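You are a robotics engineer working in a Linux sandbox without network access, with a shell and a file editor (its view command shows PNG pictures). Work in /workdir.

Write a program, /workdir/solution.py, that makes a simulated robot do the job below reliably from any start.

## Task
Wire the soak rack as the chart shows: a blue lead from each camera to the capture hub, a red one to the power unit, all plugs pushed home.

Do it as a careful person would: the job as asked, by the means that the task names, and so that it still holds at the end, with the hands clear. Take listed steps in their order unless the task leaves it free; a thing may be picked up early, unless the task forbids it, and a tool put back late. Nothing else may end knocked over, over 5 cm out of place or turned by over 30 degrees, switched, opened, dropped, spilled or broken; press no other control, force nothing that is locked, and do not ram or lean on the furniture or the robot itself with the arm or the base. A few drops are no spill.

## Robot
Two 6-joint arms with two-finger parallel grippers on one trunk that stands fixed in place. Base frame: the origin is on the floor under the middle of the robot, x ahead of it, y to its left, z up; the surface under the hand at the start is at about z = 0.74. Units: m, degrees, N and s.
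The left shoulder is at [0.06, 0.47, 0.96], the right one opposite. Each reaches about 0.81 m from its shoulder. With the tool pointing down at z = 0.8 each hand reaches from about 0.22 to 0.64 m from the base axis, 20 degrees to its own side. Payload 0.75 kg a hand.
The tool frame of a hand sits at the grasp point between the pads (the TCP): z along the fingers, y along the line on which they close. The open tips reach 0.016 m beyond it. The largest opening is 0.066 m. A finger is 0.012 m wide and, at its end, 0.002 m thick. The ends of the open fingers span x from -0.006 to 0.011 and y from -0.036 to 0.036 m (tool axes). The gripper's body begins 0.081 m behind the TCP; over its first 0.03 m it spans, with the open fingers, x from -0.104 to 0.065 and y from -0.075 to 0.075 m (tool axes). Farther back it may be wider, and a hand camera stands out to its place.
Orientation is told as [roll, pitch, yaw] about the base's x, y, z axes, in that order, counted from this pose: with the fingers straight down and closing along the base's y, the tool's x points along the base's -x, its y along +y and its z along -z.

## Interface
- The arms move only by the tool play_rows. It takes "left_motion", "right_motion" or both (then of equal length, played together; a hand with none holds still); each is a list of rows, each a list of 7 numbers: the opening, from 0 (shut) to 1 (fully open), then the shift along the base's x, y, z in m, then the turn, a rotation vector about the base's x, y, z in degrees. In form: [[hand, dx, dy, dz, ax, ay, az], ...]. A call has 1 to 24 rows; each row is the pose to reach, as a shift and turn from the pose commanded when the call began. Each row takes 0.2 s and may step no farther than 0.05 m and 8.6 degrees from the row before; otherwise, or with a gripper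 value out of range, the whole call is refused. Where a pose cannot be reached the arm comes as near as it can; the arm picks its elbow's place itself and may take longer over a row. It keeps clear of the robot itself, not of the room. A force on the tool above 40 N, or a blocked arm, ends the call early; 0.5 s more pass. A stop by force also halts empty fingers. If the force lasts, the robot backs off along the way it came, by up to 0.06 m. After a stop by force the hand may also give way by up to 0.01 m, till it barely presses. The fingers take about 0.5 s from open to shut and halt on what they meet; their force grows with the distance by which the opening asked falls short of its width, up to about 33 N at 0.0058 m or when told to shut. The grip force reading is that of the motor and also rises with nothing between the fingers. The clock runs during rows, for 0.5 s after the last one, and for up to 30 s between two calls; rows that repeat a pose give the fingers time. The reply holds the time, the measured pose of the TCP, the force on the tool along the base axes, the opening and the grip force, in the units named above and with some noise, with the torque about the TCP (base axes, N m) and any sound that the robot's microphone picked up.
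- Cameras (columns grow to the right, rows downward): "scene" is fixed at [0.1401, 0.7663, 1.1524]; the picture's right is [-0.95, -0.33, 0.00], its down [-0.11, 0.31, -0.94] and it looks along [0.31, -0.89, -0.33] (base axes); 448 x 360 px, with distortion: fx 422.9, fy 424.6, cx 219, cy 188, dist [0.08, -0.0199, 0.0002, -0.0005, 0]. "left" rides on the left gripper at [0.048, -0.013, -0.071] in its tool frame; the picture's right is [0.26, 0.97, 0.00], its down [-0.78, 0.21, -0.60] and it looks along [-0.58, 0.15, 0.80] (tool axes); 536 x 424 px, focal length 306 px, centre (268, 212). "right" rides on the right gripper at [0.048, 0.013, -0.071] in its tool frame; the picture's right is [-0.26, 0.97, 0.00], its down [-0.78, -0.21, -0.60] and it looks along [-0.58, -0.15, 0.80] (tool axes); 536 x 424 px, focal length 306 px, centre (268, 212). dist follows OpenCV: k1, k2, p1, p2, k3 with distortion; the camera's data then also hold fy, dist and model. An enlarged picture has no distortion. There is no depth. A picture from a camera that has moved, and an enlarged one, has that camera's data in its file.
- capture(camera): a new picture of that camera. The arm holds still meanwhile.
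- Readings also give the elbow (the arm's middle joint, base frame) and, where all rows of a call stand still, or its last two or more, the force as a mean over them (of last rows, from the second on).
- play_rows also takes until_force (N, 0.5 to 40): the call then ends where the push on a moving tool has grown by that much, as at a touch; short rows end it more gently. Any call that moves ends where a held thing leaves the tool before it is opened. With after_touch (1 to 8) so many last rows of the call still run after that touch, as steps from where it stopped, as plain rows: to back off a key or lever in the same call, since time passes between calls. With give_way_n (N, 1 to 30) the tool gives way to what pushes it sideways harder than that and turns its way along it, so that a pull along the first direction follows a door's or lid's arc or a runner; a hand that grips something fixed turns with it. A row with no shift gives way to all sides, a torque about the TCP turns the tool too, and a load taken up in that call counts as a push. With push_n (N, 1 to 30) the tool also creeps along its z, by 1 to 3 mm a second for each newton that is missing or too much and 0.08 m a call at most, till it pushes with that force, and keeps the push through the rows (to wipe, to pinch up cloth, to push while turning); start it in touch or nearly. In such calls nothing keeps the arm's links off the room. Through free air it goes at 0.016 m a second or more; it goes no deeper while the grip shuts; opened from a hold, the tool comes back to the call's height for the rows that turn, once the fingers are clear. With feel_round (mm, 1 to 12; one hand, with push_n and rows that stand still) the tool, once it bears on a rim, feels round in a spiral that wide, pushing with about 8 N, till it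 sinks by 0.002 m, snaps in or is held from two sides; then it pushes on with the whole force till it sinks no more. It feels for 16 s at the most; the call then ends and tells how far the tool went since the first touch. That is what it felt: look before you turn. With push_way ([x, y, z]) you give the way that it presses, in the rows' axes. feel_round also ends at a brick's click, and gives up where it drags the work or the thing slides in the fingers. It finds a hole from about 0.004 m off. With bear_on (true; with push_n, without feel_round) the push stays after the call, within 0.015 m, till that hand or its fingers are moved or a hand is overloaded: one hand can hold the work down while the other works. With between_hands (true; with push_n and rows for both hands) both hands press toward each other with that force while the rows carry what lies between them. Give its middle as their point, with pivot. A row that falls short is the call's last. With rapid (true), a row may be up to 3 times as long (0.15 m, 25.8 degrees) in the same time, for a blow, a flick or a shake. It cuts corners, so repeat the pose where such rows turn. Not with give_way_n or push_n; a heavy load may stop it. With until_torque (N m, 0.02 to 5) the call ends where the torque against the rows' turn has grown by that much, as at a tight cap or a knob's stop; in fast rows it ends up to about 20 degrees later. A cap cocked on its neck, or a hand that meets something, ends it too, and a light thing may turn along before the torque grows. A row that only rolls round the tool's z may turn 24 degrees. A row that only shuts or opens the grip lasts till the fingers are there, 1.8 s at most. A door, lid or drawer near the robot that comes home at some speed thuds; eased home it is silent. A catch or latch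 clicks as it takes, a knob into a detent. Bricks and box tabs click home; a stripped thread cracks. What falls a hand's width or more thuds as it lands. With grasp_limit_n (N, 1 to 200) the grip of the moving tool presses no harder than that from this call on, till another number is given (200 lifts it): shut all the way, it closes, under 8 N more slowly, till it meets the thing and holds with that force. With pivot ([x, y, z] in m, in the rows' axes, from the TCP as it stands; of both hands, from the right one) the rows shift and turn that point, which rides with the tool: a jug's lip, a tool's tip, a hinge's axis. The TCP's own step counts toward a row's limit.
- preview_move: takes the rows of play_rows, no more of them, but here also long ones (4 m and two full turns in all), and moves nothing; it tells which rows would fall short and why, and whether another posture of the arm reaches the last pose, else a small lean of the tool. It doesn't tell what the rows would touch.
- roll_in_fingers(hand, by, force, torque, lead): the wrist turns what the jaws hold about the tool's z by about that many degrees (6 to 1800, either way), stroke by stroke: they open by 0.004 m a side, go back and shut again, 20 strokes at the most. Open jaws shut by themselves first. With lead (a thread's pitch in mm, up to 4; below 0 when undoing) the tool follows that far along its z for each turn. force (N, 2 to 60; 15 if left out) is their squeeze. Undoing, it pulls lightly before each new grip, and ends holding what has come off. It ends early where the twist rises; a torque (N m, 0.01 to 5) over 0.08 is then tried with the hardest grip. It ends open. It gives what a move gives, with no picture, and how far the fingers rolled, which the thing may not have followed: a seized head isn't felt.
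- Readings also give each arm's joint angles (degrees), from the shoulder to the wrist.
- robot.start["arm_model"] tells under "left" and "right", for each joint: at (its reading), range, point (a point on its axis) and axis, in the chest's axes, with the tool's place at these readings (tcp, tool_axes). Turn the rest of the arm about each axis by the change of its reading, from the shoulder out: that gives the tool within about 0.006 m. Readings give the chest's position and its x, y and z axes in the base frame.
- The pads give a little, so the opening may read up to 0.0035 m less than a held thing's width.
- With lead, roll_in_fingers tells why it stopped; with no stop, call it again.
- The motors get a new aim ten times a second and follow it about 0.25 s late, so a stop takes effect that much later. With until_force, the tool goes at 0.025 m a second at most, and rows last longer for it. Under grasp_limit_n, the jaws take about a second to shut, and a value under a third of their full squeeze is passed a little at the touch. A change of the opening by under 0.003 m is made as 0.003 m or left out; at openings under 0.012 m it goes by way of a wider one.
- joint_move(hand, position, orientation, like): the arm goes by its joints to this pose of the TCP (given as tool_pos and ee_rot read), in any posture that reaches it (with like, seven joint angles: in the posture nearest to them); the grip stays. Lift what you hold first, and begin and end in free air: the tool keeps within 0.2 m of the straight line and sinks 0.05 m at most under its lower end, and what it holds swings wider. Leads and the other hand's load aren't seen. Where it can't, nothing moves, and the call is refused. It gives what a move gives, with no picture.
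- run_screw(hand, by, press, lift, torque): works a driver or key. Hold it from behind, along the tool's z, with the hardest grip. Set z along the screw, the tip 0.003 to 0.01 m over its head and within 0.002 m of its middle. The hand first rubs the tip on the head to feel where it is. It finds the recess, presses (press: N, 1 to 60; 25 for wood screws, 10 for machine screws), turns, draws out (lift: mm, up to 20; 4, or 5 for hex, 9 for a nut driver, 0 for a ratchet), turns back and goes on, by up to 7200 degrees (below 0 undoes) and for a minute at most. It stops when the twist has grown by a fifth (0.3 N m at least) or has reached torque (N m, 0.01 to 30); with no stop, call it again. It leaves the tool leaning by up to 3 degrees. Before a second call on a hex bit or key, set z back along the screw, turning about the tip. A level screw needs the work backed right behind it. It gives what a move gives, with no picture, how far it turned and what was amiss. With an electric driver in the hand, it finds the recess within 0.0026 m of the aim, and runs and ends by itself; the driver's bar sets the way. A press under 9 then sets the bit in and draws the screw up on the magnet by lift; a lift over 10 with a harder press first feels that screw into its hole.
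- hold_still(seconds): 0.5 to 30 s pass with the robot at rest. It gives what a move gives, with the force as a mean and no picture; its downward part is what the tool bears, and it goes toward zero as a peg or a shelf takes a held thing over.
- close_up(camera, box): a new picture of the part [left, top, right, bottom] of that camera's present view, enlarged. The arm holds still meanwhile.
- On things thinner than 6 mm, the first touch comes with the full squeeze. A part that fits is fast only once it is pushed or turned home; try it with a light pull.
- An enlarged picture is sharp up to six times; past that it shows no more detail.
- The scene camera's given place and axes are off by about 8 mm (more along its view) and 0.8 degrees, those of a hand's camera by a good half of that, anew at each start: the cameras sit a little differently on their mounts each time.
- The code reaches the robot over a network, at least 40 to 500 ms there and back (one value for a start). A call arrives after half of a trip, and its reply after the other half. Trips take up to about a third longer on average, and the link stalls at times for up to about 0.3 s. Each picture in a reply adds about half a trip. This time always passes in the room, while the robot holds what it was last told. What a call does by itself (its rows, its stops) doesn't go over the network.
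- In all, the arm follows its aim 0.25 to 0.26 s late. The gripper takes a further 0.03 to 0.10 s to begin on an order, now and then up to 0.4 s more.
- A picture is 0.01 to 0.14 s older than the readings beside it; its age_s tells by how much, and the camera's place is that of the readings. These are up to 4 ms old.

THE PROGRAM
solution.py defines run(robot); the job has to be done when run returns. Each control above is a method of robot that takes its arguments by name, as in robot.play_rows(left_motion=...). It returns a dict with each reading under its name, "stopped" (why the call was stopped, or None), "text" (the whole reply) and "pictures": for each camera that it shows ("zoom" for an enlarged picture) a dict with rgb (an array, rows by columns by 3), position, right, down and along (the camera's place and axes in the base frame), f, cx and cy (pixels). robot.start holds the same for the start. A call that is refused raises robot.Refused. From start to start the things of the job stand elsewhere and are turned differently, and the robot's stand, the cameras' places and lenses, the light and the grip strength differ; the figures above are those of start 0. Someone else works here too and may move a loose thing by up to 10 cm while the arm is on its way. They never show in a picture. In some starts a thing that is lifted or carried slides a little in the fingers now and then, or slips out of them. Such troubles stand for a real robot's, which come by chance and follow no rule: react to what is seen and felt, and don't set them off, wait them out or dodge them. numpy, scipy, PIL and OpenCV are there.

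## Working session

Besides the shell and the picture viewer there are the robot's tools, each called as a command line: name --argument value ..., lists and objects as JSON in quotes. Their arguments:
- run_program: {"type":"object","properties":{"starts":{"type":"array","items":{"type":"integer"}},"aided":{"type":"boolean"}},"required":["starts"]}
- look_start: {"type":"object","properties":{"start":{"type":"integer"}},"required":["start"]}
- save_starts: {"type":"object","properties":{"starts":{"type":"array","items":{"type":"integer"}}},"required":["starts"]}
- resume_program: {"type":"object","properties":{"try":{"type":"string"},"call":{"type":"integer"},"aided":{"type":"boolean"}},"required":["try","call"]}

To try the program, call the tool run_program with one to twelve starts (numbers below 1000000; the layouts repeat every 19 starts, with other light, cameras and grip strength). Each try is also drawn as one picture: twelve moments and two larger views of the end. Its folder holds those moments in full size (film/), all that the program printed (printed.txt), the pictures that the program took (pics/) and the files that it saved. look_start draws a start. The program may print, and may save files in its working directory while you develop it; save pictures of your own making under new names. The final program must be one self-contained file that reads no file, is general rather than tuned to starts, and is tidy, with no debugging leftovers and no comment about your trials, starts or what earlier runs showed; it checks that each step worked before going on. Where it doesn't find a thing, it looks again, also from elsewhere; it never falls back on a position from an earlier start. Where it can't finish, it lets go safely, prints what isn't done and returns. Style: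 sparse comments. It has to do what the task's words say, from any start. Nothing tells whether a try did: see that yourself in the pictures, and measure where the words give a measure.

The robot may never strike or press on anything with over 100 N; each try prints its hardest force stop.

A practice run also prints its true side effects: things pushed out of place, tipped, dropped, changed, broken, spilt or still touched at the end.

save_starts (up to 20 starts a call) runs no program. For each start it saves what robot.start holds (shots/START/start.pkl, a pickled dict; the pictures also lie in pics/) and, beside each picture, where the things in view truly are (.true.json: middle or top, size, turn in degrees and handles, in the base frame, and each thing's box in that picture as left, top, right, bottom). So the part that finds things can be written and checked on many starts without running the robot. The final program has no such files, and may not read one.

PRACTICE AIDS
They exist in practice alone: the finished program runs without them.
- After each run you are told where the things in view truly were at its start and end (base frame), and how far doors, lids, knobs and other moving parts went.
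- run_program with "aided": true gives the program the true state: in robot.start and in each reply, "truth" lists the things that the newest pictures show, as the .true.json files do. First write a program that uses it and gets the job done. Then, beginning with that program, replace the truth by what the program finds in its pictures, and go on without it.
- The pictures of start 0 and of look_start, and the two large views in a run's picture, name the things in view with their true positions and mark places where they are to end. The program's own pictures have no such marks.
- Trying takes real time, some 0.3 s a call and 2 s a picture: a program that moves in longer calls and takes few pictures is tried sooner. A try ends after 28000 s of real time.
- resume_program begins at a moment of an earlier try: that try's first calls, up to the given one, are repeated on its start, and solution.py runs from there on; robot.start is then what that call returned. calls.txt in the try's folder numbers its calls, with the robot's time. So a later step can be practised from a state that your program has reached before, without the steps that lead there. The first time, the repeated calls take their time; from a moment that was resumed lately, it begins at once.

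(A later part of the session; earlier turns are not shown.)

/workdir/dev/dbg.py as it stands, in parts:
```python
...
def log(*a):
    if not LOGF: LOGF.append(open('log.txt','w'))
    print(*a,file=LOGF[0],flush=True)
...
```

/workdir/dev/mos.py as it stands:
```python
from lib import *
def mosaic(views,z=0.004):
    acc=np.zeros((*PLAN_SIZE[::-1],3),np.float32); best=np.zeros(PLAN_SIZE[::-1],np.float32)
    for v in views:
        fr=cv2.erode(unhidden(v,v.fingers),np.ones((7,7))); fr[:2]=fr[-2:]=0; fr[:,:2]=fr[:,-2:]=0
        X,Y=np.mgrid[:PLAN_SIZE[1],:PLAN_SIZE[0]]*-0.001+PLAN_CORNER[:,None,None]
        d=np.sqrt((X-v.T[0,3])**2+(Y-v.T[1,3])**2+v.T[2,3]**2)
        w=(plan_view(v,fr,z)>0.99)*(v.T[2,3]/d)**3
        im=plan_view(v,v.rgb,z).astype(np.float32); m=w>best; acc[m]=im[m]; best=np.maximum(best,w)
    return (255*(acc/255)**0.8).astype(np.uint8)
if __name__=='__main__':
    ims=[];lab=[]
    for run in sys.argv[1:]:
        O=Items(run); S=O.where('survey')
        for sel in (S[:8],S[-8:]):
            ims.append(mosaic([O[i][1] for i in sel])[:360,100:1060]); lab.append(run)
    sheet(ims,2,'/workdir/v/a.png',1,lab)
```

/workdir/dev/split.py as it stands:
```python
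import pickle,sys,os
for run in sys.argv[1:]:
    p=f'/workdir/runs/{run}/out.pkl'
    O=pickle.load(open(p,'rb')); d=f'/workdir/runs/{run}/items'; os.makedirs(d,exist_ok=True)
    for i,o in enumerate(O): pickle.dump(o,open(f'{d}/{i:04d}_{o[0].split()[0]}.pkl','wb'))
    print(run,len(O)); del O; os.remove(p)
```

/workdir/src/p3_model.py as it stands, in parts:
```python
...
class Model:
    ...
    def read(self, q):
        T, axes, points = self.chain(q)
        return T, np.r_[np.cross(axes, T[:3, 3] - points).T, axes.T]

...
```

run_program --starts '[24,32,103,35,36,37,38,39,40,41,42,43]'

```text
start 24: the program ran to its end; ended at 2187 s after 1070 calls; force stops 1, the hardest at 40 N; side effects: none; picture: runs/028_start24/film.png
truly, at the start (base frame, m): data lead middle [0.269, 0.266, 0.742]; data plug middle [0.385, 0.251, 0.745], turned -109.0 degrees; data plug middle [0.369, 0.206, 0.745], turned -109.0 degrees; data lead middle [0.372, 0.105, 0.743]; data plug middle [0.477, 0.154, 0.745], turned -75.0 degrees; data plug middle [0.489, 0.108, 0.745], turned -76.0 degrees; data lead middle [0.367, 0.044, 0.742]; data plug middle [0.481, 0.064, 0.745], turned -88.0 degrees; data plug middle [0.48, 0.017, 0.745], turned -94.0 degrees; data lead middle [0.352, -0.082, 0.742]; data plug middle [0.463, -0.045, 0.745], turned -84.0 degrees; data plug middle [0.468, -0.093, 0.745], turned -84.0 degrees; power lead middle [0.341, -0.189, 0.742]; power plug middle [0.449, -0.141, 0.746], turned -74.0 degrees; power plug middle [0.453, -0.186, 0.746], turned -91.0 degrees; power lead middle [0.301, -0.247, 0.743]
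truly, at the end (base frame, m): data lead middle [0.408, 0.059, 0.756]; data plug middle [0.519, 0.113, 0.772], turned -90.0 degrees; data plug middle [0.519, 0.012, 0.772], turned -90.0 degrees; data lead middle [0.425, 0.064, 0.755]; data plug middle [0.519, 0.181, 0.772], turned -90.0 degrees; data plug middle [0.519, -0.058, 0.772], turned -90.0 degrees; data lead middle [0.434, 0.007, 0.754]; data plug middle [0.519, 0.147, 0.772], turned -90.0 degrees; data plug middle [0.519, -0.128, 0.772], turned -90.0 degrees; data lead middle [0.436, -0.061, 0.754]; data plug middle [0.519, 0.079, 0.772], turned -90.0 degrees; power lead middle [0.434, -0.158, 0.756]; power plug middle [0.519, -0.022, 0.772], turned -90.0 degrees; power plug middle [0.519, -0.299, 0.772], turned -90.0 degrees; power lead middle [0.433, -0.228, 0.755]; power plug middle [0.519, -0.092, 0.772], turned -91.0 degrees
All the plugs are home.

start 32: the program ran to its end; ended at 1905 s after 1100 calls; force stops 0; side effects: none; picture: runs/028_start32/film.png
truly, at the start (base frame, m): data lead middle [0.336, 0.365, 0.742]; data plug middle [0.449, 0.388, 0.745], turned -87.0 degrees; data plug middle [0.451, 0.34, 0.745], turned -93.0 degrees; data lead middle [0.363, 0.289, 0.742]; data plug middle [0.474, 0.26, 0.745], turned -115.0 degrees; data plug middle [0.456, 0.216, 0.745], turned -117.0 degrees; data lead middle [0.273, 0.048, 0.742]; data plug middle [0.382, 0.089, 0.745], turned -82.0 degrees; data plug middle [0.389, 0.041, 0.745], turned -82.0 degrees; data lead middle [0.349, 0.026, 0.743]; data plug middle [0.461, 0.044, 0.745], turned -92.0 degrees; data plug middle [0.46, -0.004, 0.745], turned -92.0 degrees; power lead middle [0.364, -0.051,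 0.742]; power plug middle [0.48, -0.042, 0.746], turned -98.0 degrees; power plug middle [0.474, -0.09, 0.746], turned -98.0 degrees; power lead middle [0.355, -0.125, 0.742]
truly, at the end (base frame, m): data lead middle [0.408, 0.159, 0.757]; data plug middle [0.519, 0.213, 0.772], turned -90.0 degrees; data plug middle [0.519, 0.112, 0.772], turned -90.0 degrees; data lead middle [0.424, 0.161, 0.756]; data plug middle [0.519, 0.281, 0.772], turned -90.0 degrees; data plug middle [0.519, 0.042, 0.772], turned -90.0 degrees; data lead middle [0.444, 0.11, 0.758]; data plug middle [0.519, 0.247, 0.772], turned -90.0 degrees; data plug middle [0.519, -0.028, 0.772], turned -90.0 degrees; data lead middle [0.435, 0.042, 0.754]; data plug middle [0.519, 0.179, 0.772], turned -90.0 degrees; data plug middle [0.519, -0.098, 0.772], turned -90.0 degrees; power lead middle [0.435, -0.065, 0.755]; power plug middle [0.519, 0.078, 0.772], turned -90.0 degrees; power plug middle [0.519, -0.199, 0.772], turned -90.0 degrees; power lead middle [0.433, -0.129, 0.756]
Trouble with the blue plug for camera C: it is no longer where it was
All the plugs are home.

start 103: the program ran to its end; ended at 1706 s after 1075 calls; force stops 1, the hardest at 40 N; side effects: none; picture: runs/028_start103/film.png
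truly, at the start (base frame, m): data lead middle [0.338, 0.394, 0.742]; data plug middle [0.453, 0.372, 0.745], turned -113.0 degrees; data plug middle [0.434, 0.328, 0.745], turned -113.0 degrees; data lead middle [0.36, 0.221, 0.742]; data plug middle [0.469, 0.261, 0.745], turned -82.0 degrees; data plug middle [0.476, 0.213, 0.745], turned -82.0 degrees; data lead middle [0.355, 0.148, 0.742]; data plug middle [0.47, 0.167, 0.745], turned -93.0 degrees; data plug middle [0.468, 0.119, 0.745], turned -93.0 degrees; data lead middle [0.321, 0.075, 0.742]; data plug middle [0.437, 0.08, 0.745], turned -99.0 degrees; data plug middle [0.429, 0.033, 0.745], turned -99.0 degrees; power lead middle [0.353, -0.101, 0.742]; power plug middle [0.451, -0.038, 0.746], turned -73.0 degrees; power plug middle [0.468, -0.082, 0.746], turned -70.0 degrees; power lead middle [0.342, -0.121, 0.745]
truly, at the end (base frame, m): data lead middle [0.408, 0.159, 0.756]; data plug middle [0.519, 0.213, 0.772], turned -90.0 degrees; data plug middle [0.519, 0.112, 0.772], turned -90.0 degrees; data lead middle [0.424, 0.163, 0.755]; data plug middle [0.519, 0.281, 0.772], turned -90.0 degrees; data plug middle [0.519, 0.042, 0.772], turned -90.0 degrees; data lead middle [0.436, 0.113, 0.756]; data plug middle [0.519, 0.247, 0.772], turned -90.0 degrees; data plug middle [0.519, -0.028, 0.772], turned -90.0 degrees; data lead middle [0.435, 0.041, 0.754]; data plug middle [0.519, 0.179, 0.772], turned -90.0 degrees; data plug middle [0.519, -0.098, 0.772], turned -90.0 degrees; power lead middle [0.436, -0.06, 0.753]; power plug middle [0.519, 0.078, 0.772], turned -90.0 degrees; power plug middle [0.519, -0.199, 0.772], turned -91.0 degrees; power lead middle [0.435, -0.126, 0.755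]
All the plugs are home.

start 35: the program ran to its end; ended at 1650 s after 1023 calls; force stops 1, the hardest at 40 N; side effects: none; picture: runs/028_start35/film.png
truly, at the start (base frame, m): data lead middle [0.366, 0.392, 0.742]; data plug middle [0.482, 0.39, 0.745], turned -103.0 degrees; data plug middle [0.472, 0.343, 0.745], turned -103.0 degrees; data lead middle [0.309, 0.214, 0.742]; data plug middle [0.412, 0.268, 0.745], turned -74.0 degrees; data plug middle [0.425, 0.221, 0.745], turned -74.0 degrees; data lead middle [0.341, 0.143, 0.742]; data plug middle [0.451, 0.181, 0.745], turned -83.0 degrees; data plug middle [0.457, 0.133, 0.745], turned -83.0 degrees; data lead middle [0.309, 0.027, 0.742]; data plug middle [0.422, 0.057, 0.745], turned -87.0 degrees; data plug middle [0.424, 0.009, 0.745], turned -87.0 degrees; power lead middle [0.359, -0.067, 0.742]; power plug middle [0.471, -0.035, 0.746], turned -86.0 degrees; power plug middle [0.475, -0.083, 0.746], turned -86.0 degrees; power lead middle [0.289, -0.162, 0.742]
truly, at the end (base frame, m): data lead middle [0.408, 0.16, 0.756]; data plug middle [0.519, 0.213, 0.772], turned -90.0 degrees; data plug middle [0.519, 0.112, 0.772], turned -90.0 degrees; data lead middle [0.424, 0.162, 0.756]; data plug middle [0.519, 0.281, 0.772], turned -90.0 degrees; data plug middle [0.519, 0.042, 0.772], turned -90.0 degrees; data lead middle [0.436, 0.112, 0.757]; data plug middle [0.519, 0.247, 0.772], turned -90.0 degrees; data plug middle [0.519, -0.028, 0.772], turned -90.0 degrees; data lead middle [0.436, 0.041, 0.754]; data plug middle [0.519, 0.179, 0.772], turned -90.0 degrees; data plug middle [0.519, -0.098, 0.772], turned -90.0 degrees; power lead middle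 [0.435, -0.06, 0.754]; power plug middle [0.519, 0.078, 0.772], turned -90.0 degrees; power plug middle [0.519, -0.199, 0.772], turned -90.0 degrees; power lead middle [0.434, -0.129, 0.755]
All the plugs are home.

start 36: the program ran to its end; ended at 2061 s after 1167 calls; force stops 1, the hardest at 40 N; side effects: none; picture: runs/028_start36/film.png
truly, at the start (base frame, m): data lead middle [0.362, 0.377, 0.742]; data plug middle [0.477, 0.357, 0.745], turned -112.0 degrees; data plug middle [0.459, 0.313, 0.745], turned -112.0 degrees; data lead middle [0.273, 0.139, 0.742]; data plug middle [0.38, 0.184, 0.745], turned -79.0 degrees; data plug middle [0.389, 0.137, 0.745], turned -79.0 degrees; data lead middle [0.368, 0.164, 0.743]; data plug middle [0.483, 0.179, 0.745], turned -98.0 degrees; data plug middle [0.476, 0.132, 0.745], turned -98.0 degrees; data lead middle [0.31, 0.041, 0.742]; data plug middle [0.425, 0.064, 0.745], turned -91.0 degrees; data plug middle [0.424, 0.016, 0.745], turned -91.0 degrees; power lead middle [0.333, -0.024, 0.742]; power plug middle [0.45, -0.026, 0.746], turned -103.0 degrees; power plug middle [0.439, -0.073, 0.746], turned -103.0 degrees; power lead middle [0.333, -0.13, 0.742]
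truly, at the end (base frame, m): data lead middle [0.408, 0.161, 0.757]; data plug middle [0.519, 0.213, 0.772], turned -90.0 degrees; data plug middle [0.519, 0.112, 0.772], turned -90.0 degrees; data lead middle [0.436, 0.112, 0.756]; data plug middle [0.519, 0.247, 0.772], turned -90.0 degrees; data plug middle [0.519, -0.028, 0.772], turned -90.0 degrees; data lead middle [0.445, 0.166, 0.767]; data plug middle [0.519, 0.281, 0.772], turned 90.0 degrees; data plug middle [0.519, 0.042, 0.772], turned 90.0 degrees; data lead middle [0.436, 0.042, 0.754]; data plug middle [0.519, 0.179, 0.772], turned -90.0 degrees; data plug middle [0.519, -0.098, 0.772], turned -90.0 degrees; power lead middle [0.434, -0.06, 0.754]; power plug middle [0.519, 0.078, 0.772], turned -90.0 degrees; power plug middle [0.519, -0.199, 0.772], turned -90.0 degrees; power lead middle [0.434, -0.128, 0.755]
Trouble with the blue plug for hub port 1: the left arm stopped in row 2 (left hand): the force on the tool passed its limit at 40 N (the readings are from after the stop); the commanded pose is now the measured one
All the plugs are home.

start 37: the program ran to its end; ended at 1934 s after 1080 calls; force stops 1, the hardest at 40 N; side effects: none; picture: runs/028_start37/film.png
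truly, at the start (base frame, m): data lead middle [0.303, 0.303, 0.742]; data plug middle [0.417, 0.281, 0.745], turned -113.0 degrees; data plug middle [0.398, 0.237, 0.745], turned -113.0 degrees; data lead middle [0.275, 0.188, 0.742]; data plug middle [0.391, 0.183, 0.745], turned -104.0 degrees; data plug middle [0.379, 0.137, 0.745], turned -104.0 degrees; data lead middle [0.367, 0.11, 0.742]; data plug middle [0.482, 0.138, 0.745], turned -117.0 degrees; data plug middle [0.46, 0.095, 0.745], turned -117.0 degrees; data lead middle [0.365, 0.029, 0.742]; data plug middle [0.482, 0.053, 0.745], turned -86.0 degrees; data plug middle [0.476, 0.006, 0.745], turned -89.0 degrees; power lead middle [0.36, -0.047, 0.742]; power plug middle [0.477, -0.057, 0.746], turned -105.0 degrees; power plug middle [0.461, -0.102, 0.746], turned -110.0 degrees; power lead middle [0.325, -0.213, 0.742]
truly, at the end (base frame, m): data lead middle [0.409, 0.103, 0.756]; data plug middle [0.519, 0.163, 0.772], turned -90.0 degrees; data plug middle [0.519, 0.062, 0.772], turned -90.0 degrees; data lead middle [0.426, 0.115, 0.756]; data plug middle [0.519, 0.231, 0.772], turned -90.0 degrees; data plug middle [0.519, -0.008, 0.772], turned -90.0 degrees; data lead middle [0.443, 0.047, 0.756]; data plug middle [0.519, 0.197, 0.772], turned -90.0 degrees; data plug middle [0.519, -0.078, 0.772], turned -90.0 degrees; data lead middle [0.435, -0.013, 0.754]; data plug middle [0.519, 0.129, 0.772], turned -90.0 degrees; data plug middle [0.519, -0.148, 0.772], turned -90.0 degrees; power lead middle [0.434, -0.111, 0.755]; power plug middle [0.519, 0.028, 0.772], turned -89.0 degrees; power plug middle [0.519, -0.249, 0.772], turned -90.0 degrees; power lead middle [0.433, -0.178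, 0.755]
Trouble with the blue plug: the left arm stopped in row 1 (left hand): the force on the tool passed its limit at 40 N (the readings are from after the stop); the commanded pose is now the measured one
All the plugs are home.

start 38: the program ran to its end; ended at 1975 s after 1127 calls; force stops 1, the hardest at 40 N; side effects: none; picture: runs/028_start38/film.png
truly, at the start (base frame, m): data lead middle [0.278, 0.262, 0.742]; data plug middle [0.391, 0.294, 0.745], turned -85.0 degrees; data plug middle [0.393, 0.246, 0.745], turned -86.0 degrees; data lead middle [0.304, 0.198, 0.743]; data plug middle [0.42, 0.201, 0.745], turned -100.0 degrees; data plug middle [0.412, 0.154, 0.745], turned -101.0 degrees; data lead middle [0.298, 0.092, 0.742]; data plug middle [0.414, 0.105, 0.745], turned -96.0 degrees; data plug middle [0.409, 0.057, 0.745], turned -96.0 degrees; data lead middle [0.352, -0.014, 0.742]; data plug middle [0.464, 0.018, 0.745], turned -86.0 degrees; data plug middle [0.467, -0.03, 0.745], turned -86.0 degrees; power lead middle [0.311, -0.1, 0.742]; power plug middle [0.426, -0.081, 0.746], turned -92.0 degrees; power plug middle [0.424, -0.129, 0.746], turned -92.0 degrees; power lead middle [0.289, -0.199, 0.742]
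truly, at the end (base frame, m): data lead middle [0.408, 0.109, 0.756]; data plug middle [0.519, 0.163, 0.772], turned -90.0 degrees; data plug middle [0.519, 0.062, 0.772], turned -90.0 degrees; data lead middle [0.426, 0.115, 0.756]; data plug middle [0.519, 0.231, 0.772], turned -90.0 degrees; data plug middle [0.519, -0.008, 0.772], turned -90.0 degrees; data lead middle [0.435, 0.061, 0.755]; data plug middle [0.519, 0.197, 0.772], turned -90.0 degrees; data plug middle [0.519, -0.078, 0.772], turned -90.0 degrees; data lead middle [0.435, -0.008, 0.753]; data plug middle [0.519, 0.129, 0.772], turned -90.0 degrees; data plug middle [0.519, -0.148, 0.772], turned -90.0 degrees; power lead middle [0.436, -0.108, 0.753]; power plug middle [0.519, 0.028, 0.772], turned -90.0 degrees; power lead middle [0.433, -0.179, 0.755]; power plug middle [0.519, -0.042, 0.772], turned -90.0 degrees
All the plugs are home.

start 39: the program ran to its end; ended at 1856 s after 1263 calls; force stops 0; side effects: none; picture: runs/028_start39/film.png
truly, at the start (base frame, m): data lead middle [0.308, 0.276, 0.742]; data plug middle [0.397, 0.351, 0.745], turned -62.0 degrees; data plug middle [0.419, 0.308, 0.745], turned -62.0 degrees; data lead middle [0.307, 0.203, 0.744]; data plug middle [0.421, 0.239, 0.745], turned -80.0 degrees; data plug middle [0.42, 0.193, 0.745], turned -84.0 degrees; data lead middle [0.336, 0.153, 0.743]; data plug middle [0.453, 0.149, 0.745], turned -101.0 degrees; data plug middle [0.44, 0.103, 0.745], turned -104.0 degrees; data lead middle [0.345, 0.025, 0.742]; data plug middle [0.457, 0.055, 0.745], turned -87.0 degrees; data plug middle [0.46, 0.007, 0.745], turned -87.0 degrees; power lead middle [0.307, -0.053, 0.742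]; power plug middle [0.422, -0.036, 0.746], turned -93.0 degrees; power plug middle [0.419, -0.083, 0.746], turned -93.0 degrees; power lead middle [0.366, -0.118, 0.742]
truly, at the end (base frame, m): data lead middle [0.408, 0.159, 0.756]; data plug middle [0.519, 0.213, 0.772], turned -90.0 degrees; data plug middle [0.519, 0.112, 0.772], turned -90.0 degrees; data lead middle [0.424, 0.163, 0.756]; data plug middle [0.519, 0.281, 0.772], turned -90.0 degrees; data plug middle [0.519, 0.042, 0.772], turned -90.0 degrees; data lead middle [0.432, 0.109, 0.755]; data plug middle [0.518, 0.246, 0.772], turned -86.0 degrees; data plug middle [0.519, -0.028, 0.772], turned -90.0 degrees; data lead middle [0.436, 0.042, 0.753]; data plug middle [0.519, 0.179, 0.772], turned -90.0 degrees; data plug middle [0.519, -0.098, 0.772], turned -90.0 degrees; power lead middle [0.434, -0.061, 0.754]; power plug middle [0.519, 0.078, 0.772], turned -90.0 degrees; power plug middle [0.519, -0.199, 0.772], turned -90.0 degrees; power lead middle [0.434, -0.13, 0.762]
All the plugs are home.

start 40: the program ran to its end; ended at 1697 s after 1094 calls; force stops 0; side effects: none; picture: runs/028_start40/film.png
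truly, at the start (base frame, m): data lead middle [0.354, 0.384, 0.742]; data plug middle [0.456, 0.44, 0.745], turned -73.0 degrees; data plug middle [0.47, 0.394, 0.745], turned -73.0 degrees; data lead middle [0.277, 0.203, 0.742]; data plug middle [0.389, 0.235, 0.745], turned -85.0 degrees; data plug middle [0.392, 0.19, 0.746], turned -87.0 degrees; data lead middle [0.364, 0.226, 0.743]; data plug middle [0.474, 0.252, 0.745], turned -83.0 degrees; data plug middle [0.48, 0.204, 0.745], turned -83.0 degrees; data lead middle [0.35, 0.159, 0.743]; data plug middle [0.467, 0.154, 0.745], turned -105.0 degrees; data plug middle [0.455, 0.107, 0.745], turned -105.0 degrees; power lead middle [0.349, 0.067, 0.742]; power plug middle [0.465, 0.056, 0.746], turned -108.0 degrees; power plug middle [0.451, 0.01, 0.746], turned -108.0 degrees; power lead middle [0.363, -0.023, 0.742]
truly, at the end (base frame, m): data lead middle [0.408, 0.259, 0.756]; data plug middle [0.519, 0.313, 0.772], turned -90.0 degrees; data plug middle [0.519, 0.212, 0.772], turned -90.0 degrees; data lead middle [0.439, 0.214, 0.757]; data plug middle [0.519, 0.347, 0.772], turned -90.0 degrees; data plug middle [0.519, 0.072, 0.772], turned -90.0 degrees; data lead middle [0.424, 0.265, 0.755]; data plug middle [0.519, 0.381, 0.772], turned -90.0 degrees; data plug middle [0.519, 0.142, 0.772], turned -90.0 degrees; data lead middle [0.435, 0.143, 0.755]; data plug middle [0.519, 0.279, 0.772], turned -90.0 degrees; data plug middle [0.519, 0.002, 0.772], turned -90.0 degrees; power lead middle [0.432, 0.043, 0.753]; power plug middle [0.519, 0.178, 0.772], turned -89.0 degrees; power plug middle [0.519, -0.097, 0.772], turned -94.0 degrees; power lead middle [0.434, -0.031, 0.754]
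All the plugs are home.

start 41: the program ran to its end; ended at 2054 s after 1146 calls; force stops 0; side effects: none; picture: runs/028_start41/film.png
truly, at the start (base frame, m): data lead middle [0.384, 0.301, 0.742]; data plug middle [0.495, 0.335, 0.745], turned -85.0 degrees; data plug middle [0.499, 0.287, 0.745], turned -85.0 degrees; data lead middle [0.374, 0.225, 0.742]; data plug middle [0.49, 0.229, 0.745], turned -100.0 degrees; data plug middle [0.482, 0.182, 0.745], turned -100.0 degrees; data lead middle [0.297, 0.104, 0.743]; data plug middle [0.418, 0.087, 0.745], turned -110.0 degrees; data plug middle [0.39, 0.043, 0.745], turned -106.0 degrees; data lead middle [0.364, 0.049, 0.742]; data plug middle [0.48, 0.039, 0.745], turned -107.0 degrees; data plug middle [0.466, -0.007, 0.745], turned -107.0 degrees; power lead middle [0.357, -0.121, 0.743]; power plug middle [0.459, -0.065, 0.746], turned -71.0 degrees; power plug middle [0.472, -0.109, 0.746], turned -79.0 degrees; power lead middle [0.336, -0.178, 0.743]
truly, at the end (base frame, m): data lead middle [0.408, 0.11, 0.756]; data plug middle [0.519, 0.163, 0.772], turned -90.0 degrees; data plug middle [0.519, 0.062, 0.772], turned -90.0 degrees; data lead middle [0.426, 0.115, 0.756]; data plug middle [0.519, 0.231, 0.772], turned -90.0 degrees; data plug middle [0.519, -0.008, 0.773], turned -90.0 degrees; data lead middle [0.434, 0.061, 0.755]; data plug middle [0.519, 0.197, 0.772], turned -90.0 degrees; data plug middle [0.519, -0.078, 0.772], turned -90.0 degrees; data lead middle [0.431, -0.009, 0.754]; data plug middle [0.518, 0.127, 0.772], turned -83.0 degrees; data plug middle [0.518, -0.146, 0.772], turned -96.0 degrees; power lead middle [0.435, -0.11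, 0.756]; power plug middle [0.519, 0.028, 0.772], turned -89.0 degrees; power plug middle [0.519, -0.249, 0.772], turned -91.0 degrees; power lead middle [0.433, -0.182, 0.755]
Trouble with the blue plug for camera C: it could not be made out in the fingers
All the plugs are home.

start 42: the program ran to its end; ended at 2890 s after 1592 calls; force stops 0; side effects: none; picture: runs/028_start42/film.png
truly, at the start (base frame, m): data lead middle [0.365, 0.395, 0.744]; data plug middle [0.476, 0.441, 0.745], turned -81.0 degrees; data plug middle [0.477, 0.392, 0.745], turned -77.0 degrees; data lead middle [0.353, 0.372, 0.743]; data plug middle [0.467, 0.347, 0.745], turned -112.0 degrees; data plug middle [0.447, 0.304, 0.745], turned -114.0 degrees; data lead middle [0.308, 0.222, 0.743]; data plug middle [0.423, 0.242, 0.745], turned -91.0 degrees; data plug middle [0.42, 0.196, 0.745], turned -93.0 degrees; data lead middle [0.329, 0.162, 0.743]; data plug middle [0.444, 0.152, 0.745], turned -105.0 degrees; data plug middle [0.432, 0.106, 0.745], turned -108.0 degrees; power lead middle [0.371, 0.03, 0.742]; power plug middle [0.482, 0.065, 0.746], turned -85.0 degrees; power plug middle [0.487, 0.017, 0.746], turned -85.0 degrees; power lead middle [0.302, -0.019, 0.745]
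truly, at the end (base frame, m): data lead middle [0.433, 0.265, 0.761]; data plug middle [0.519, 0.313, 0.772], turned 90.0 degrees; data plug middle [0.519, 0.212, 0.772], turned -90.0 degrees; data lead middle [0.424, 0.259, 0.757]; data plug middle [0.519, 0.381, 0.772], turned -90.0 degrees; data plug middle [0.519, 0.142, 0.772], turned -90.0 degrees; data lead middle [0.435, 0.209, 0.755]; data plug middle [0.519, 0.347, 0.772], turned -90.0 degrees; data plug middle [0.519, 0.072, 0.772], turned -89.0 degrees; data lead middle [0.436, 0.143, 0.755]; data plug middle [0.519, 0.279, 0.772], turned -90.0 degrees; data plug middle [0.519, 0.002, 0.772], turned -90.0 degrees; power lead middle [0.435, 0.042, 0.754]; power plug middle [0.519, 0.178, 0.772], turned -90.0 degrees; power plug middle [0.519, -0.099, 0.772], turned -90.0 degrees; power lead middle [0.442, -0.033, 0.759]
Trouble with the blue plug for camera A: the fingers closed to 0 mm
Trouble with the blue plug for camera A: the fingers closed to 0 mm
Trouble with the blue plug for hub port 3: the fingers closed to 8 mm
Trouble with the blue plug for camera A: it could not be made out in the fingers
All the plugs are home.

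start 43: the program ran to its end; ended at 1912 s after 1088 calls; force stops 0; side effects: none; picture: runs/028_start43/film.png
truly, at the start (base frame, m): data lead middle [0.269, 0.266, 0.742]; data plug middle [0.385, 0.251, 0.745], turned -109.0 degrees; data plug middle [0.369, 0.206, 0.745], turned -109.0 degrees; data lead middle [0.372, 0.105, 0.743]; data plug middle [0.477, 0.154, 0.745], turned -75.0 degrees; data plug middle [0.489, 0.108, 0.745], turned -76.0 degrees; data lead middle [0.367, 0.044, 0.742]; data plug middle [0.481, 0.064, 0.745], turned -88.0 degrees; data plug middle [0.48, 0.017, 0.745], turned -94.0 degrees; data lead middle [0.352, -0.082, 0.742]; data plug middle [0.463, -0.045, 0.745], turned -84.0 degrees; data plug middle [0.468, -0.093, 0.745], turned -84.0 degrees; power lead middle [0.341, -0.189, 0.742]; power plug middle [0.449, -0.141, 0.746], turned -74.0 degrees; power plug middle [0.453, -0.186, 0.746], turned -91.0 degrees; power lead middle [0.301, -0.247, 0.743]
truly, at the end (base frame, m): data lead middle [0.408, 0.059, 0.756]; data plug middle [0.519, 0.113, 0.772], turned -90.0 degrees; data plug middle [0.519, 0.012, 0.772], turned -90.0 degrees; data lead middle [0.425, 0.063, 0.755]; data plug middle [0.519, 0.181, 0.772], turned -90.0 degrees; data plug middle [0.519, -0.058, 0.772], turned -90.0 degrees; data lead middle [0.434, 0.007, 0.754]; data plug middle [0.519, 0.147, 0.772], turned -90.0 degrees; data plug middle [0.519, -0.128, 0.772], turned -90.0 degrees; data lead middle [0.436, -0.06, 0.754]; data plug middle [0.519, 0.079, 0.772], turned -90.0 degrees; data plug middle [0.519, -0.198, 0.772], turned -90.0 degrees; power lead middle [0.434, -0.158, 0.756]; power plug middle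 [0.519, -0.022, 0.772], turned -90.0 degrees; power plug middle [0.519, -0.299, 0.772], turned -90.0 degrees; power lead middle [0.433, -0.23, 0.755]
All the plugs are home.
```

```bash
cd /workdir/dev; python3 split.py 028_start{24,32,103,35,36,37,38,39,40,41,42,43}; cat mos2.py; python3 mos2.py 028_start41 028_start39 028_start40
```

```text
028_start24 193
028_start32 207
028_start103 205
028_start35 184
028_start36 207
028_start37 195
028_start38 213
028_start39 255
028_start40 211
028_start41 212
028_start42 335
028_start43 194
from mos import *
ims=[];lab=[]
for run in sys.argv[1:]:
    O=Items(run); S=O.where('survey'); M=O.where('mark')
    for sel in ([i for i in S if i<M[0]],[i for i in S if i<M[1]][-12:],S[-12:]):
        ims.append(mosaic([O[i][1] for i in sel])[90:450,140:1020]); lab.append(run)
sheet(ims,3,'/workdir/v/a.png',0.75,lab)
```

View /workdir/v/a.png

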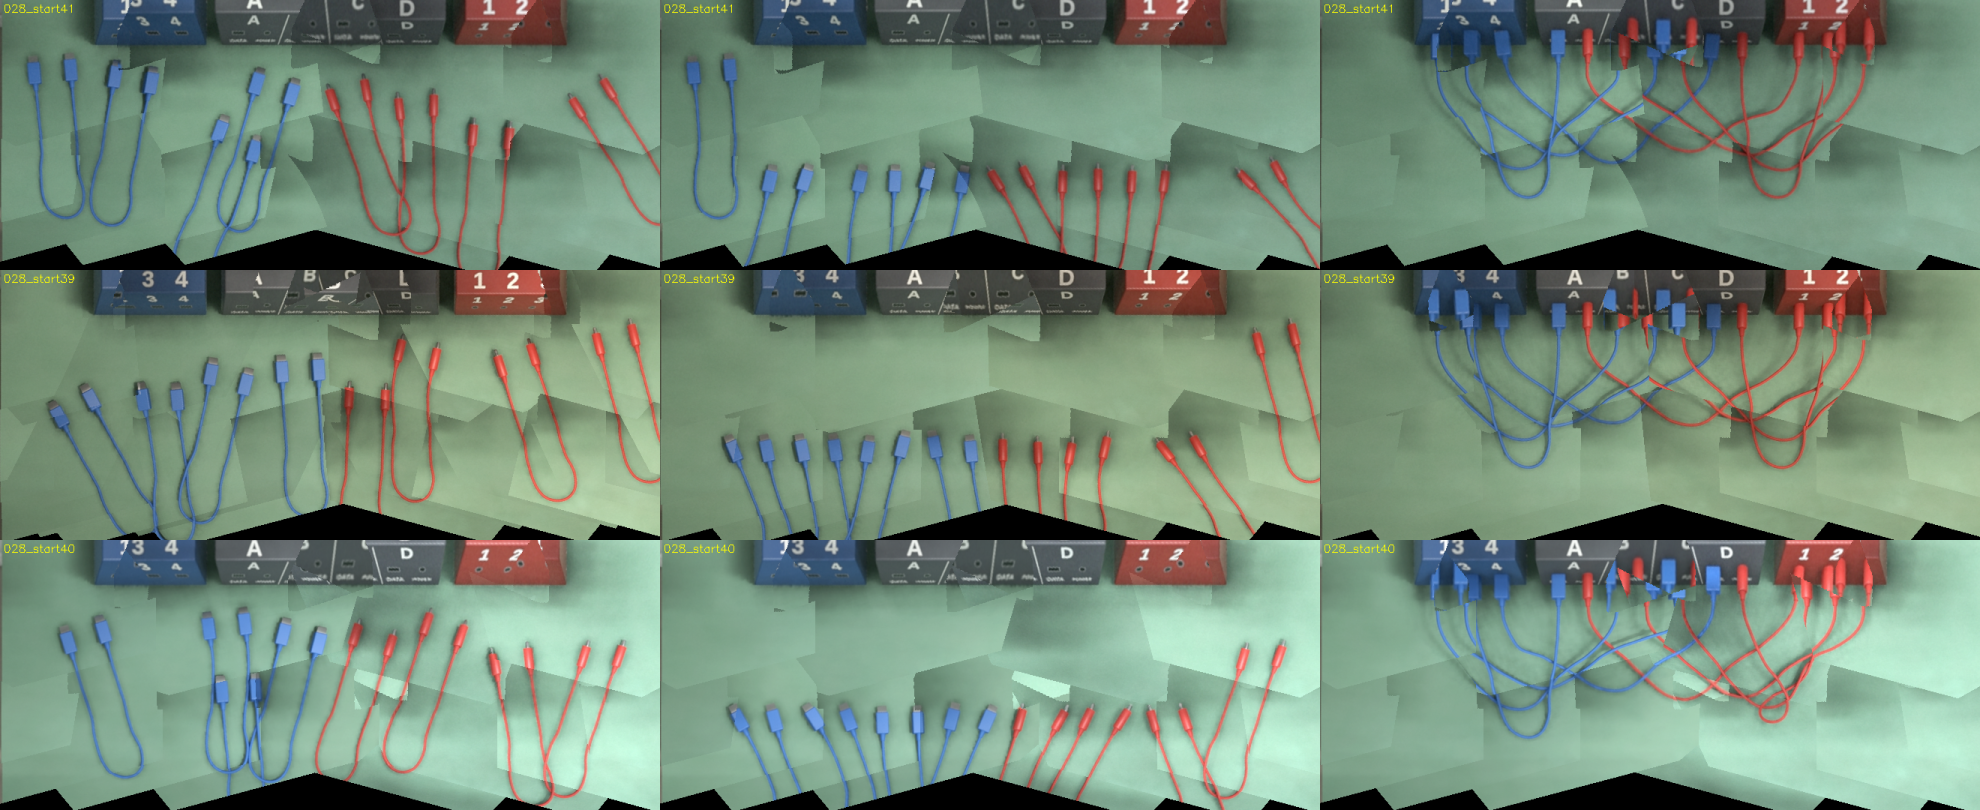

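```bash
cd /workdir/runs; grep -A26 -E "== blue plug for (hub port 4|camera D)" 028_start41/log.txt | grep -vE "room|grip|hover" | cut -c1-160 | head -60; echo; tail -22 028_start41/log.txt | cut -c1-120; echo; tail -18 028_start39/log.txt | cut -c1-120
```

```text
== blue plug for hub port 4 [-164.8   81.     4.7    0.6    0.2  -16.6] t 769.7 pic 82
  close [-165.1   81.     4.     0.6   -0.8  -16.9] 0.99 True
  plan ('left', np.float64(-22.765336379708728))
  at [-0.48  0.58  0.64 -0.05  0.25  0.19] 0.0
  closed 0.0148
  held [ 0.1  0.8  0.2 -0.7  0.2  0.2] 0.92 labels 4 play [-0.01  0.01 -0.01 -0.04 -0.   -0.01] tip in plug [-13.38  -0.7   -3.14]
  lined [25.94 -0.44 -0.62  0.74 -0.25  0.1 ] 14
    step [-10.65   0.11  -0.41] [-7.6, 8.0, 3.3]
    step [-7.85  0.49 -1.21] [-8.0, 7.8, 3.2]
    step [-4.6  -0.43  0.85] [-9.6, 8.1, 3.5]
    step [-1.11  0.84 -0.16] [-7.6, 7.7, 1.4]
    step [0.99 0.16 0.24] [-9.7, 9.0, 1.9]
    step [ 1.84 -0.44  0.28] [-11.8, 9.7, 2.2]
    push 3 [ 3.58 -0.88 -0.08] [ 0.1  -0.04 -0.1 ] [-11.6, 7.1, 3.6] False
    push 6.5 [ 5.72 -0.63 -0.03] [ 0.19 -0.16 -0.54] [-24.1, 12.6, 6.2] False
    push 10 [ 6.73 -0.64 -0.14] [ 0.29 -0.25 -0.39] [-21.0, 12.3, 2.3] False
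       ['heard: snap']
    push 14 [10.63 -0.4  -0.13] [ 0.59 -0.14 -0.17] [-25.4, 8.9, 3.8] True
    slack [10.48 -0.24  0.12]
  home [ 0.5  0.  -0.2  0.   0.2 -0.1] 1.0
== blue plug for camera D [-170.    34.6    4.6    2.6    0.3   -9.8] t 833.0 pic 87
  close [-169.3   31.2    3.3   -1.     0.4  -20.6] 0.98 True
  plan ('right', np.float64(-21.585346349031244))
  at [ 0.62  0.51  0.5   0.27 -0.08  0.04] 0.0
  closed 0.0148
  held [-0.8 -1.1 -0.3 -0.5  0.1 -0.9] 0.91 labels 4 play [ 0.01  0.01 -0.02 -0.05 -0.02 -0.05] tip in plug [-13.62   0.87  -2.21]
  lined [26.69 -0.34 -0.9   0.53  0.07  0.79] 14
    step [-11.78  -0.78   0.07] [-9.2, -6.4, 2.0]
    step [-7.16  0.96 -0.1 ] [-8.7, -6.4, 2.1]
    step [-3.82  0.68 -0.3 ] [-1.4, -0.6, 3.0]
    step [-2.63  0.68 -0.8 ] [-9.0, -6.7, 2.8]
    step [ 0.66 -0.84 -0.51] [-8.6, -7.1, 2.0]
    step [ 1.24 -0.18 -0.8 ] [-10.6, -7.0, 1.4]
    push 3 [ 3.06  0.26 -0.86] [-0.17 -0.39  0.41] [-13.2, -5.6, 3.8] False
    push 6.5 [ 5.13  0.62 -1.04] [-0.24 -0.3   0.18] [-19.4, -8.0, 3.3] False
    push 10 [ 6.42  0.66 -1.1 ] [-0.53 -0.17  0.56] [-22.1, -6.5, 3.9] False
       ['heard: snap']
    push 14 [10.49  0.11 -0.86] [-0.76  0.2   0.23] [-19.6, -3.1, -1.0] True
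    push 10 [10.63  0.16 -0.98] [-0.3  -0.2   0.38] [-28.1, -11.1, 3.2] True
    slack [10.06  0.35 -0.56]
  home [ 0.5 -0.2 -0.1  0.9  0.3 -0. ] 1.0
== red plug for camera A [-169.2   -1.1    5.5    0.4   -0.2   31.9] t 899.2 pic 92
  close [-169.    -0.7    5.7   -0.1   -2.2   32.2] 0.98 True

    push 6.5 [ 5.72  0.81 -0.68] [-0.09  0.07  0.49] [-13.2, -1.9, 6.6] False
       ['heard: snap']
    push 10 [10.32  0.91 -0.92] [-0.13  0.52 -0.17] [-18.8, -3.2, 2.5] True
    push 10 [10.48  0.85 -1.13] [-0.44 -0.17  0.07] [-28.2, -6.4, 4.4] True
    slack [10.28  0.96 -1.05]
  home [ 0.7  0.   0.3 -0.3 -0.2 -0.2] 1.0
  home [ 0.5 -0.1 -0.2  0.1 -0.1 -0.6] 1.0
  home [ 0.6 -0.1 -0.1 -0.1 -0.1 -0.4] 1.0
  home [ 0.7 -0.1 -0.1 -0.1 -0.1 -0.3] 1.0
  home [ 0.6 -0.  -0.2  0.  -0.1 -1. ] 0.99
  home [ 0.7 -0.1 -0.1 -0.  -0.  -0.5] 0.99
  home [-0.7  0.3 -0.1 -0.7 -0.1 -6.6] 0.98
  home [ 0.6 -0.1 -0.   0.2 -0.1 -1. ] 0.99
  home [ 0.2 -0.2 -0.1  0.8  0.2 -0.1] 0.99
  home [ 1.   0.   0.2  0.1 -0.1  0.4] 1.0
  home [ 0.8 -0.1 -0.2  1.5  0.6  0.2] 0.97
  home [ 0.6 -0.1  0.3  0.  -0.2  0.7] 1.0
  home [ 0.3  0.2 -0.2 -0.4  0.2 -0.1] 0.98
  home [-0.9 -0.6 -0.2 -0.1  0.1  7.2] 0.99
  home [ 0.3  0.2 -0.3  0.7 -0.1 -0.1] 0.99
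  home [ 0.3 -0.  -0.3  0.8 -0.1  0. ] 0.99
  home [ 0.2 -0.2 -0.3  0.5 -0.1 -0. ] 0.99

  home [-0.3 -0.4 -0.3 -0.2  0.   3.8] 0.98
  home [ 0.2 -0.3 -0.3  0.7  0.  -0.2] 0.98
  home [ 0.1 -0.2 -0.3  1.5  0.  -0.1] 0.98
  home [-0.4 -0.4 -0.3  0.4 -0.   3.8] 0.98
  home [ 0.3  0.1 -0.3  0.6  0.  -0.2] 0.98
  home [ 0.5  0.1 -0.2  0.6  0.  -0.1] 0.98
  home [ 0.4 -0.2 -0.2  0.6  0.1 -0.2] 1.0
  home [ 0.8 -0.2  0.1  0.1 -0.2  0.1] 1.0
  home [ 0.2  0.3 -0.  -0.1  0.  -0.2] 0.98
  home [ 1.3  0.2 -0.1 -0.   0.4  0.6] 0.98
  home [ 0.4 -0.3 -0.1  1.1  0.3  0. ] 0.99
  home [ 0.8  0.   0.1  0.  -0.1 -0.2] 0.99
  home [ 0.4 -0.  -0.1  0.2  0.1 -0.1] 0.95
  home [ 0.7 -0.   0.   0.  -0.  -1. ] 0.98
  home [ 0.7 -0.1 -0.2  0.1 -0.1 -0.4] 0.99
  home [ 0.7 -0.1 -0.1  0.  -0.1 -0.5] 0.99
  home [ 0.6  0.  -0.2  0.1 -0.1 -1.1] 0.98
  home [ 0.6 -0.1 -0.2 -0.  -0.1 -0.5] 0.99
```

```bash
cd /workdir/runs; python3 - <<'E'
import glob,re,numpy as np
np.set_printoptions(precision=1,suppress=True,linewidth=200)
A=[]
for d in sorted(glob.glob('02[148]_*')+glob.glob('019_*')):
    L=open(d+'/log.txt').read().splitlines(); tail=[]
    for l in L[::-1]:
        if l.startswith('  home'): tail.append([float(x) for x in re.findall(r'-?\d+\.\d*',l)])
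        else: break
    tail=np.array(tail[:16])
    if len(tail)<16: continue
    A.append(tail)
    bad=tail[(tail[:,0]<0)|(np.abs(tail[:,5])>2)|(np.abs(tail[:,4])>2)|(tail[:,6]<0.85)]
    print(d,'min x %.1f med %.1f'%(tail[:,0].min(),np.median(tail[:,0])),bad.tolist())
A=np.vstack(A); print(np.percentile(A,[1,5,50,95,99],axis=0))
F=[]
for d in sorted(glob.glob('02[148]_*')):
    L=open(d+'/log.txt').read().splitlines()
    for a,b in zip(L,L[1:]):
        if a.startswith('    slack') and b.startswith('  home'): F.append([float(x) for x in re.findall(r'-?\d+\.\d*',b)])
F=np.array(F); print(len(F)); print(np.percentile(F,[0,1,5,50,95,99,100],axis=0))
E
grep -l pop 02[148]_*/log.txt
```

```text
019_start10 min x -0.7 med 0.3 [[-0.7, -0.2, -0.3, 1.1, -0.2, 0.9, 0.95]]
019_start11 min x -1.0 med 0.3 [[-1.0, -0.6, -0.3, -0.0, -0.0, 5.7, 0.98]]
019_start12 min x -0.1 med 0.4 [[-0.1, 0.2, -0.1, -0.1, -0.1, -3.7, 1.0], [0.6, -0.2, 0.1, -0.0, -0.1, 2.4, 1.0]]
019_start15 min x -0.9 med 0.5 [[-0.9, -0.6, -0.3, 0.1, 0.1, -0.1, 0.92]]
019_start16 min x 0.2 med 0.3 []
019_start18 min x 0.0 med 0.3 []
019_start7 min x 0.2 med 0.5 []
021_start19 min x -0.1 med 0.3 [[-0.1, -0.2, -0.2, 0.6, 0.2, -0.1, 1.0], [0.3, 0.0, -0.1, 0.3, -0.1, -2.5, 1.0]]
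021_start20 min x -0.9 med 0.5 [[-0.9, -0.5, -0.2, 0.2, -0.0, 6.9, 0.99]]
021_start21 min x 0.1 med 0.5 []
021_start25 min x 0.1 med 0.4 []
021_start28 min x 0.2 med 0.5 []
021_start33 min x 0.2 med 0.5 []
024_start22 min x -0.4 med 0.4 [[-0.4, -0.7, -0.1, 0.8, 0.2, 0.1, 1.0], [-0.0, 0.0, -0.1, 0.0, -0.0, -2.9, 0.95]]
024_start23 min x 0.0 med 0.5 []
024_start26 min x 0.1 med 0.5 []
024_start27 min x 0.2 med 0.5 [[0.4, 0.1, -0.1, 0.4, -0.1, -2.8, 0.99]]
024_start29 min x 0.3 med 0.6 []
024_start30 min x -0.0 med 0.5 []
024_start31 min x -0.1 med 0.4 [[-0.1, 0.2, -0.2, -0.0, -0.1, -3.8, 0.99], [0.4, -0.2, 0.2, 0.1, -0.2, 3.1, 1.0]]
024_start32 min x -0.1 med 0.5 [[-0.1, -0.3, -0.4, 0.3, -0.1, 2.7, 0.99]]
024_start34 min x 0.2 med 0.3 []
028_start103 min x 0.1 med 0.5 []
028_start24 min x 0.2 med 0.4 []
028_start32 min x 0.2 med 0.5 []
028_start35 min x 0.3 med 0.5 []
028_start36 min x 0.2 med 0.5 []
028_start37 min x 0.2 med 0.3 []
028_start38 min x 0.2 med 0.4 [[0.4, 0.1, -0.2, -0.0, -0.1, -3.2, 0.99]]
028_start39 min x -0.4 med 0.6 [[-0.4, -0.4, -0.3, 0.4, -0.0, 3.8, 0.98]]
028_start40 min x 0.0 med 0.3 [[0.0, 0.3, 0.0, 0.2, -0.1, -4.4, 1.0]]
028_start41 min x -0.9 med 0.6 [[-0.9, -0.6, -0.2, -0.1, 0.1, 7.2, 0.99], [-0.7, 0.3, -0.1, -0.7, -0.1, -6.6, 0.98]]
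028_start42 min x 0.0 med 0.4 []
028_start43 min x 0.0 med 0.4 []
[[-0.6 -0.5 -0.4 -0.7 -0.2 -2.9  0.9]
 [ 0.1 -0.3 -0.3 -0.4 -0.2 -0.9  1. ]
 [ 0.4 -0.1 -0.2  0.1 -0.1 -0.1  1. ]
 [ 0.8  0.2  0.2  1.2  0.2  0.4  1. ]
 [ 1.   0.4  0.2  1.7  0.3  2.6  1. ]]
453
[[-0.3 -1.  -0.4 -1.1 -0.6 -1.1  0.8]
 [-0.1 -0.3 -0.3 -0.9 -0.4 -0.9  0.9]
 [ 0.2 -0.2 -0.2 -0.6 -0.3 -0.7  0.9]
 [ 0.5  0.   0.   0.   0.1 -0.1  1. ]
 [ 1.   0.2  0.3  1.1  0.4  0.1  1. ]
 [ 1.2  0.3  0.4  1.5  0.5  0.4  1. ]
 [ 2.5  0.3  0.5  2.1  0.9  2.1  1. ]]
021_start20/log.txt
024_start22/log.txt
024_start30/log.txt
028_start39/log.txt
```

```bash
cd /workdir/runs; for r in 021_start20 024_start22 024_start30 028_start39; do echo "#### $r"; grep -vE "step|push|slack|room|hover|  at|lined" $r/log.txt | awk '/== .* for/{print} /pop|held|relay|plan|closed/{print}' | grep -B7 -A3 pop | cut -c1-150; done; grep -E "^(blue|red) plug" 028_start39/log.txt
```

```text
#### 021_start20
== red plug for power unit port 2 [ -13.3 -401.3    5.2   -0.2    0.3   14. ] t 1666.8 pic 183
  plan ('right', np.float64(-22.422814207173595))
  closed 0.0106
  held [-1.5  0.4  0.8 -0.   0.3  0.1] 0.97 labels 0 play [0. 0. 0. 0. 0. 0.] tip in plug [-12.69  -0.35  -4.34]
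== blue plug for camera C [  0.4 -18.1  32.2   0.6   0.2  -0.2] t 1770.2 pic 204
  plan ('right', np.float64(-38.66940556785209))
  closed 0.0148
       ['heard: pop']
  held [-0.4  0.1 -1.4 -0.1  0.   0. ] 1.0 labels 3 play [-0.   -0.01  0.01  0.01  0.03  0.01] tip in plug [-13.39  -0.08   1.15]
#### 024_start22
== red plug for power unit port 2 [-160.8 -380.6    5.2    0.2    0.1   31.2] t 1638.1 pic 175
  plan ('right', np.float64(-22.74282263853302))
  closed 0.0106
  held [ 0.6  0.2 -0.2 -0.   1.1  0.1] 0.93 labels 4 play [ 0.   -0.    0.    0.02  0.    0.02] tip in plug [-14.71  -0.21  -2.53]
== blue plug for hub port 4 [ -1.5 188.9  31.7  -0.3   0.2   5.4] t 1732.0 pic 196
  plan ('left', np.float64(-20.448318052284407))
  closed 0.0148
       ['heard: pop']
  held [ 0.3  0.2  1.8 -0.3 -4.2  0.4] 1.0 labels 3 play [ 0. -0. -0. -0.  0. -0.] tip in plug [-20.14  -0.06  -3.91]
  held [ 0.1  0.  -0.1  0.  -0.   0. ] 1.0 labels 4 play [ 0.   -0.01 -0.01  0.   -0.01  0.  ] tip in plug [-20.21  -0.06  -3.84]
#### 024_start30
== red plug for power unit port 2 [-158.6 -361.8    5.2    0.1   -0.4   36.1] t 1613.5 pic 188
  plan ('right', np.float64(-22.445787027188086))
  closed 0.0106
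  held [-1.3  0.2  1.7  0.   0.5 -0. ] 0.84 labels 4 play [ 0.    0.03 -0.   -0.04 -0.04 -0.05] tip in plug [-12.54  -0.21  -5.45]
== blue plug for hub port 2 [ -1.2 256.2  32.3   0.3   0.1   9.7] t 1708.5 pic 209
  plan ('left', np.float64(-19.358796149703306))
  closed 0.015
       ['heard: pop']
  held [ 0.8 -0.4  0.   0.2 -0.3 -1. ] 0.97 labels 3 play [ 0.02  0.01  0.    0.01 -0.02 -0.01] tip in plug [-14.94   0.13  -3.56]
  held [-0.1  0.3  0.2 -0.4 -0.7  1. ] 1.0 labels 3 play [-0.01  0.    0.01  0.    0.02  0.01] tip in plug [-14.85   0.13  -3.58]
== blue plug for camera C [  0.8 -18.2  32.1   0.4   0.9  -0.3] t 1803.7 pic 230
  plan None
  relay left -30 0 0 True [-171.  -15.    5.    0.   -0.    0.]
  closed 0.0042
       ['heard: pop']
== blue plug for camera C [-171.  -15.    5.    0.   -0.    0.] t 1891.9 pic 249
  plan ('right', np.float64(-33.853954717318366))
  closed 0.0147
#### 028_start39
== red plug for power unit port 2 [ -13.3 -401.3    5.1   -0.5    0.2   14. ] t 1582.0 pic 184
  plan ('right', np.float64(-22.25479907023705))
  closed 0.0105
  held [ 0.4  0.6 -0.7  0.  -1.  -0. ] 0.9 labels 4 play [-0.01  0.02 -0.01 -0.07 -0.04 -0.07] tip in plug [-14.38  -0.63  -2.72]
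== blue plug for camera C [  1.  -18.3  32.    1.5   0.8  -0.1] t 1676.5 pic 205
  plan ('right', np.float64(-38.75982808740072))
  closed 0.0149
       ['heard: pop']
  held [ 1.6  0.6 -0.8  0.5 -1.   0.8] 0.79 labels 3 play [-0.01  0.   -0.    0.05 -0.02  0.06] tip in plug [-14.18  -0.37   0.06]
blue plug for hub port 4 [-163.1   76.3    4.6    0.8    0.5   12. ] 0.189
blue plug for camera D [-168.6   27.2    4.6    2.6    0.1    6.3] -0.088
red plug for camera A [-166.6  -16.     5.6    0.3    0.3    0.9] 0.088
red plug for power unit port 1 [-170.1  -62.3    5.7    0.1    0.2    2.2] -0.189
blue plug for hub port 2 [-169.   161.1    4.7    2.1    0.1   -9.8] 0.257
blue plug for camera C [-162.6  114.7    4.7   -0.2    0.3  -14.6] -0.018
red plug for power unit port 3 [-163.6 -155.5    5.6    0.2    0.1  -12.3] -0.257
red plug for camera B [-171.2 -109.4    5.7   -0.2    0.2  -10.5] 0.018
blue plug for hub port 1 [-167.6  253.9    4.8    0.5    0.3   11.6] 0.291
blue plug for camera B [-166.7  208.3    4.7    2.1    0.2    9.2] 0.052
red plug for power unit port 4 [-163.  -269.9    5.4    0.1    0.7   29.6] -0.291
red plug for camera C [-170.9 -225.2    5.6   -0.1    0.4   37.9] -0.052
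blue plug for camera A [-167.9  300.6    4.8    0.1    0.4   11.7] 0.122
blue plug for hub port 3 [-168.6  347.2    4.7    2.3    0.2   22.8] 0.223
red plug for camera D [ -25.1 -354.3    5.7    0.     0.3   14.3] -0.122
red plug for power unit port 2 [ -13.2 -400.9    5.7    0.     0.3   14.3] -0.223
```

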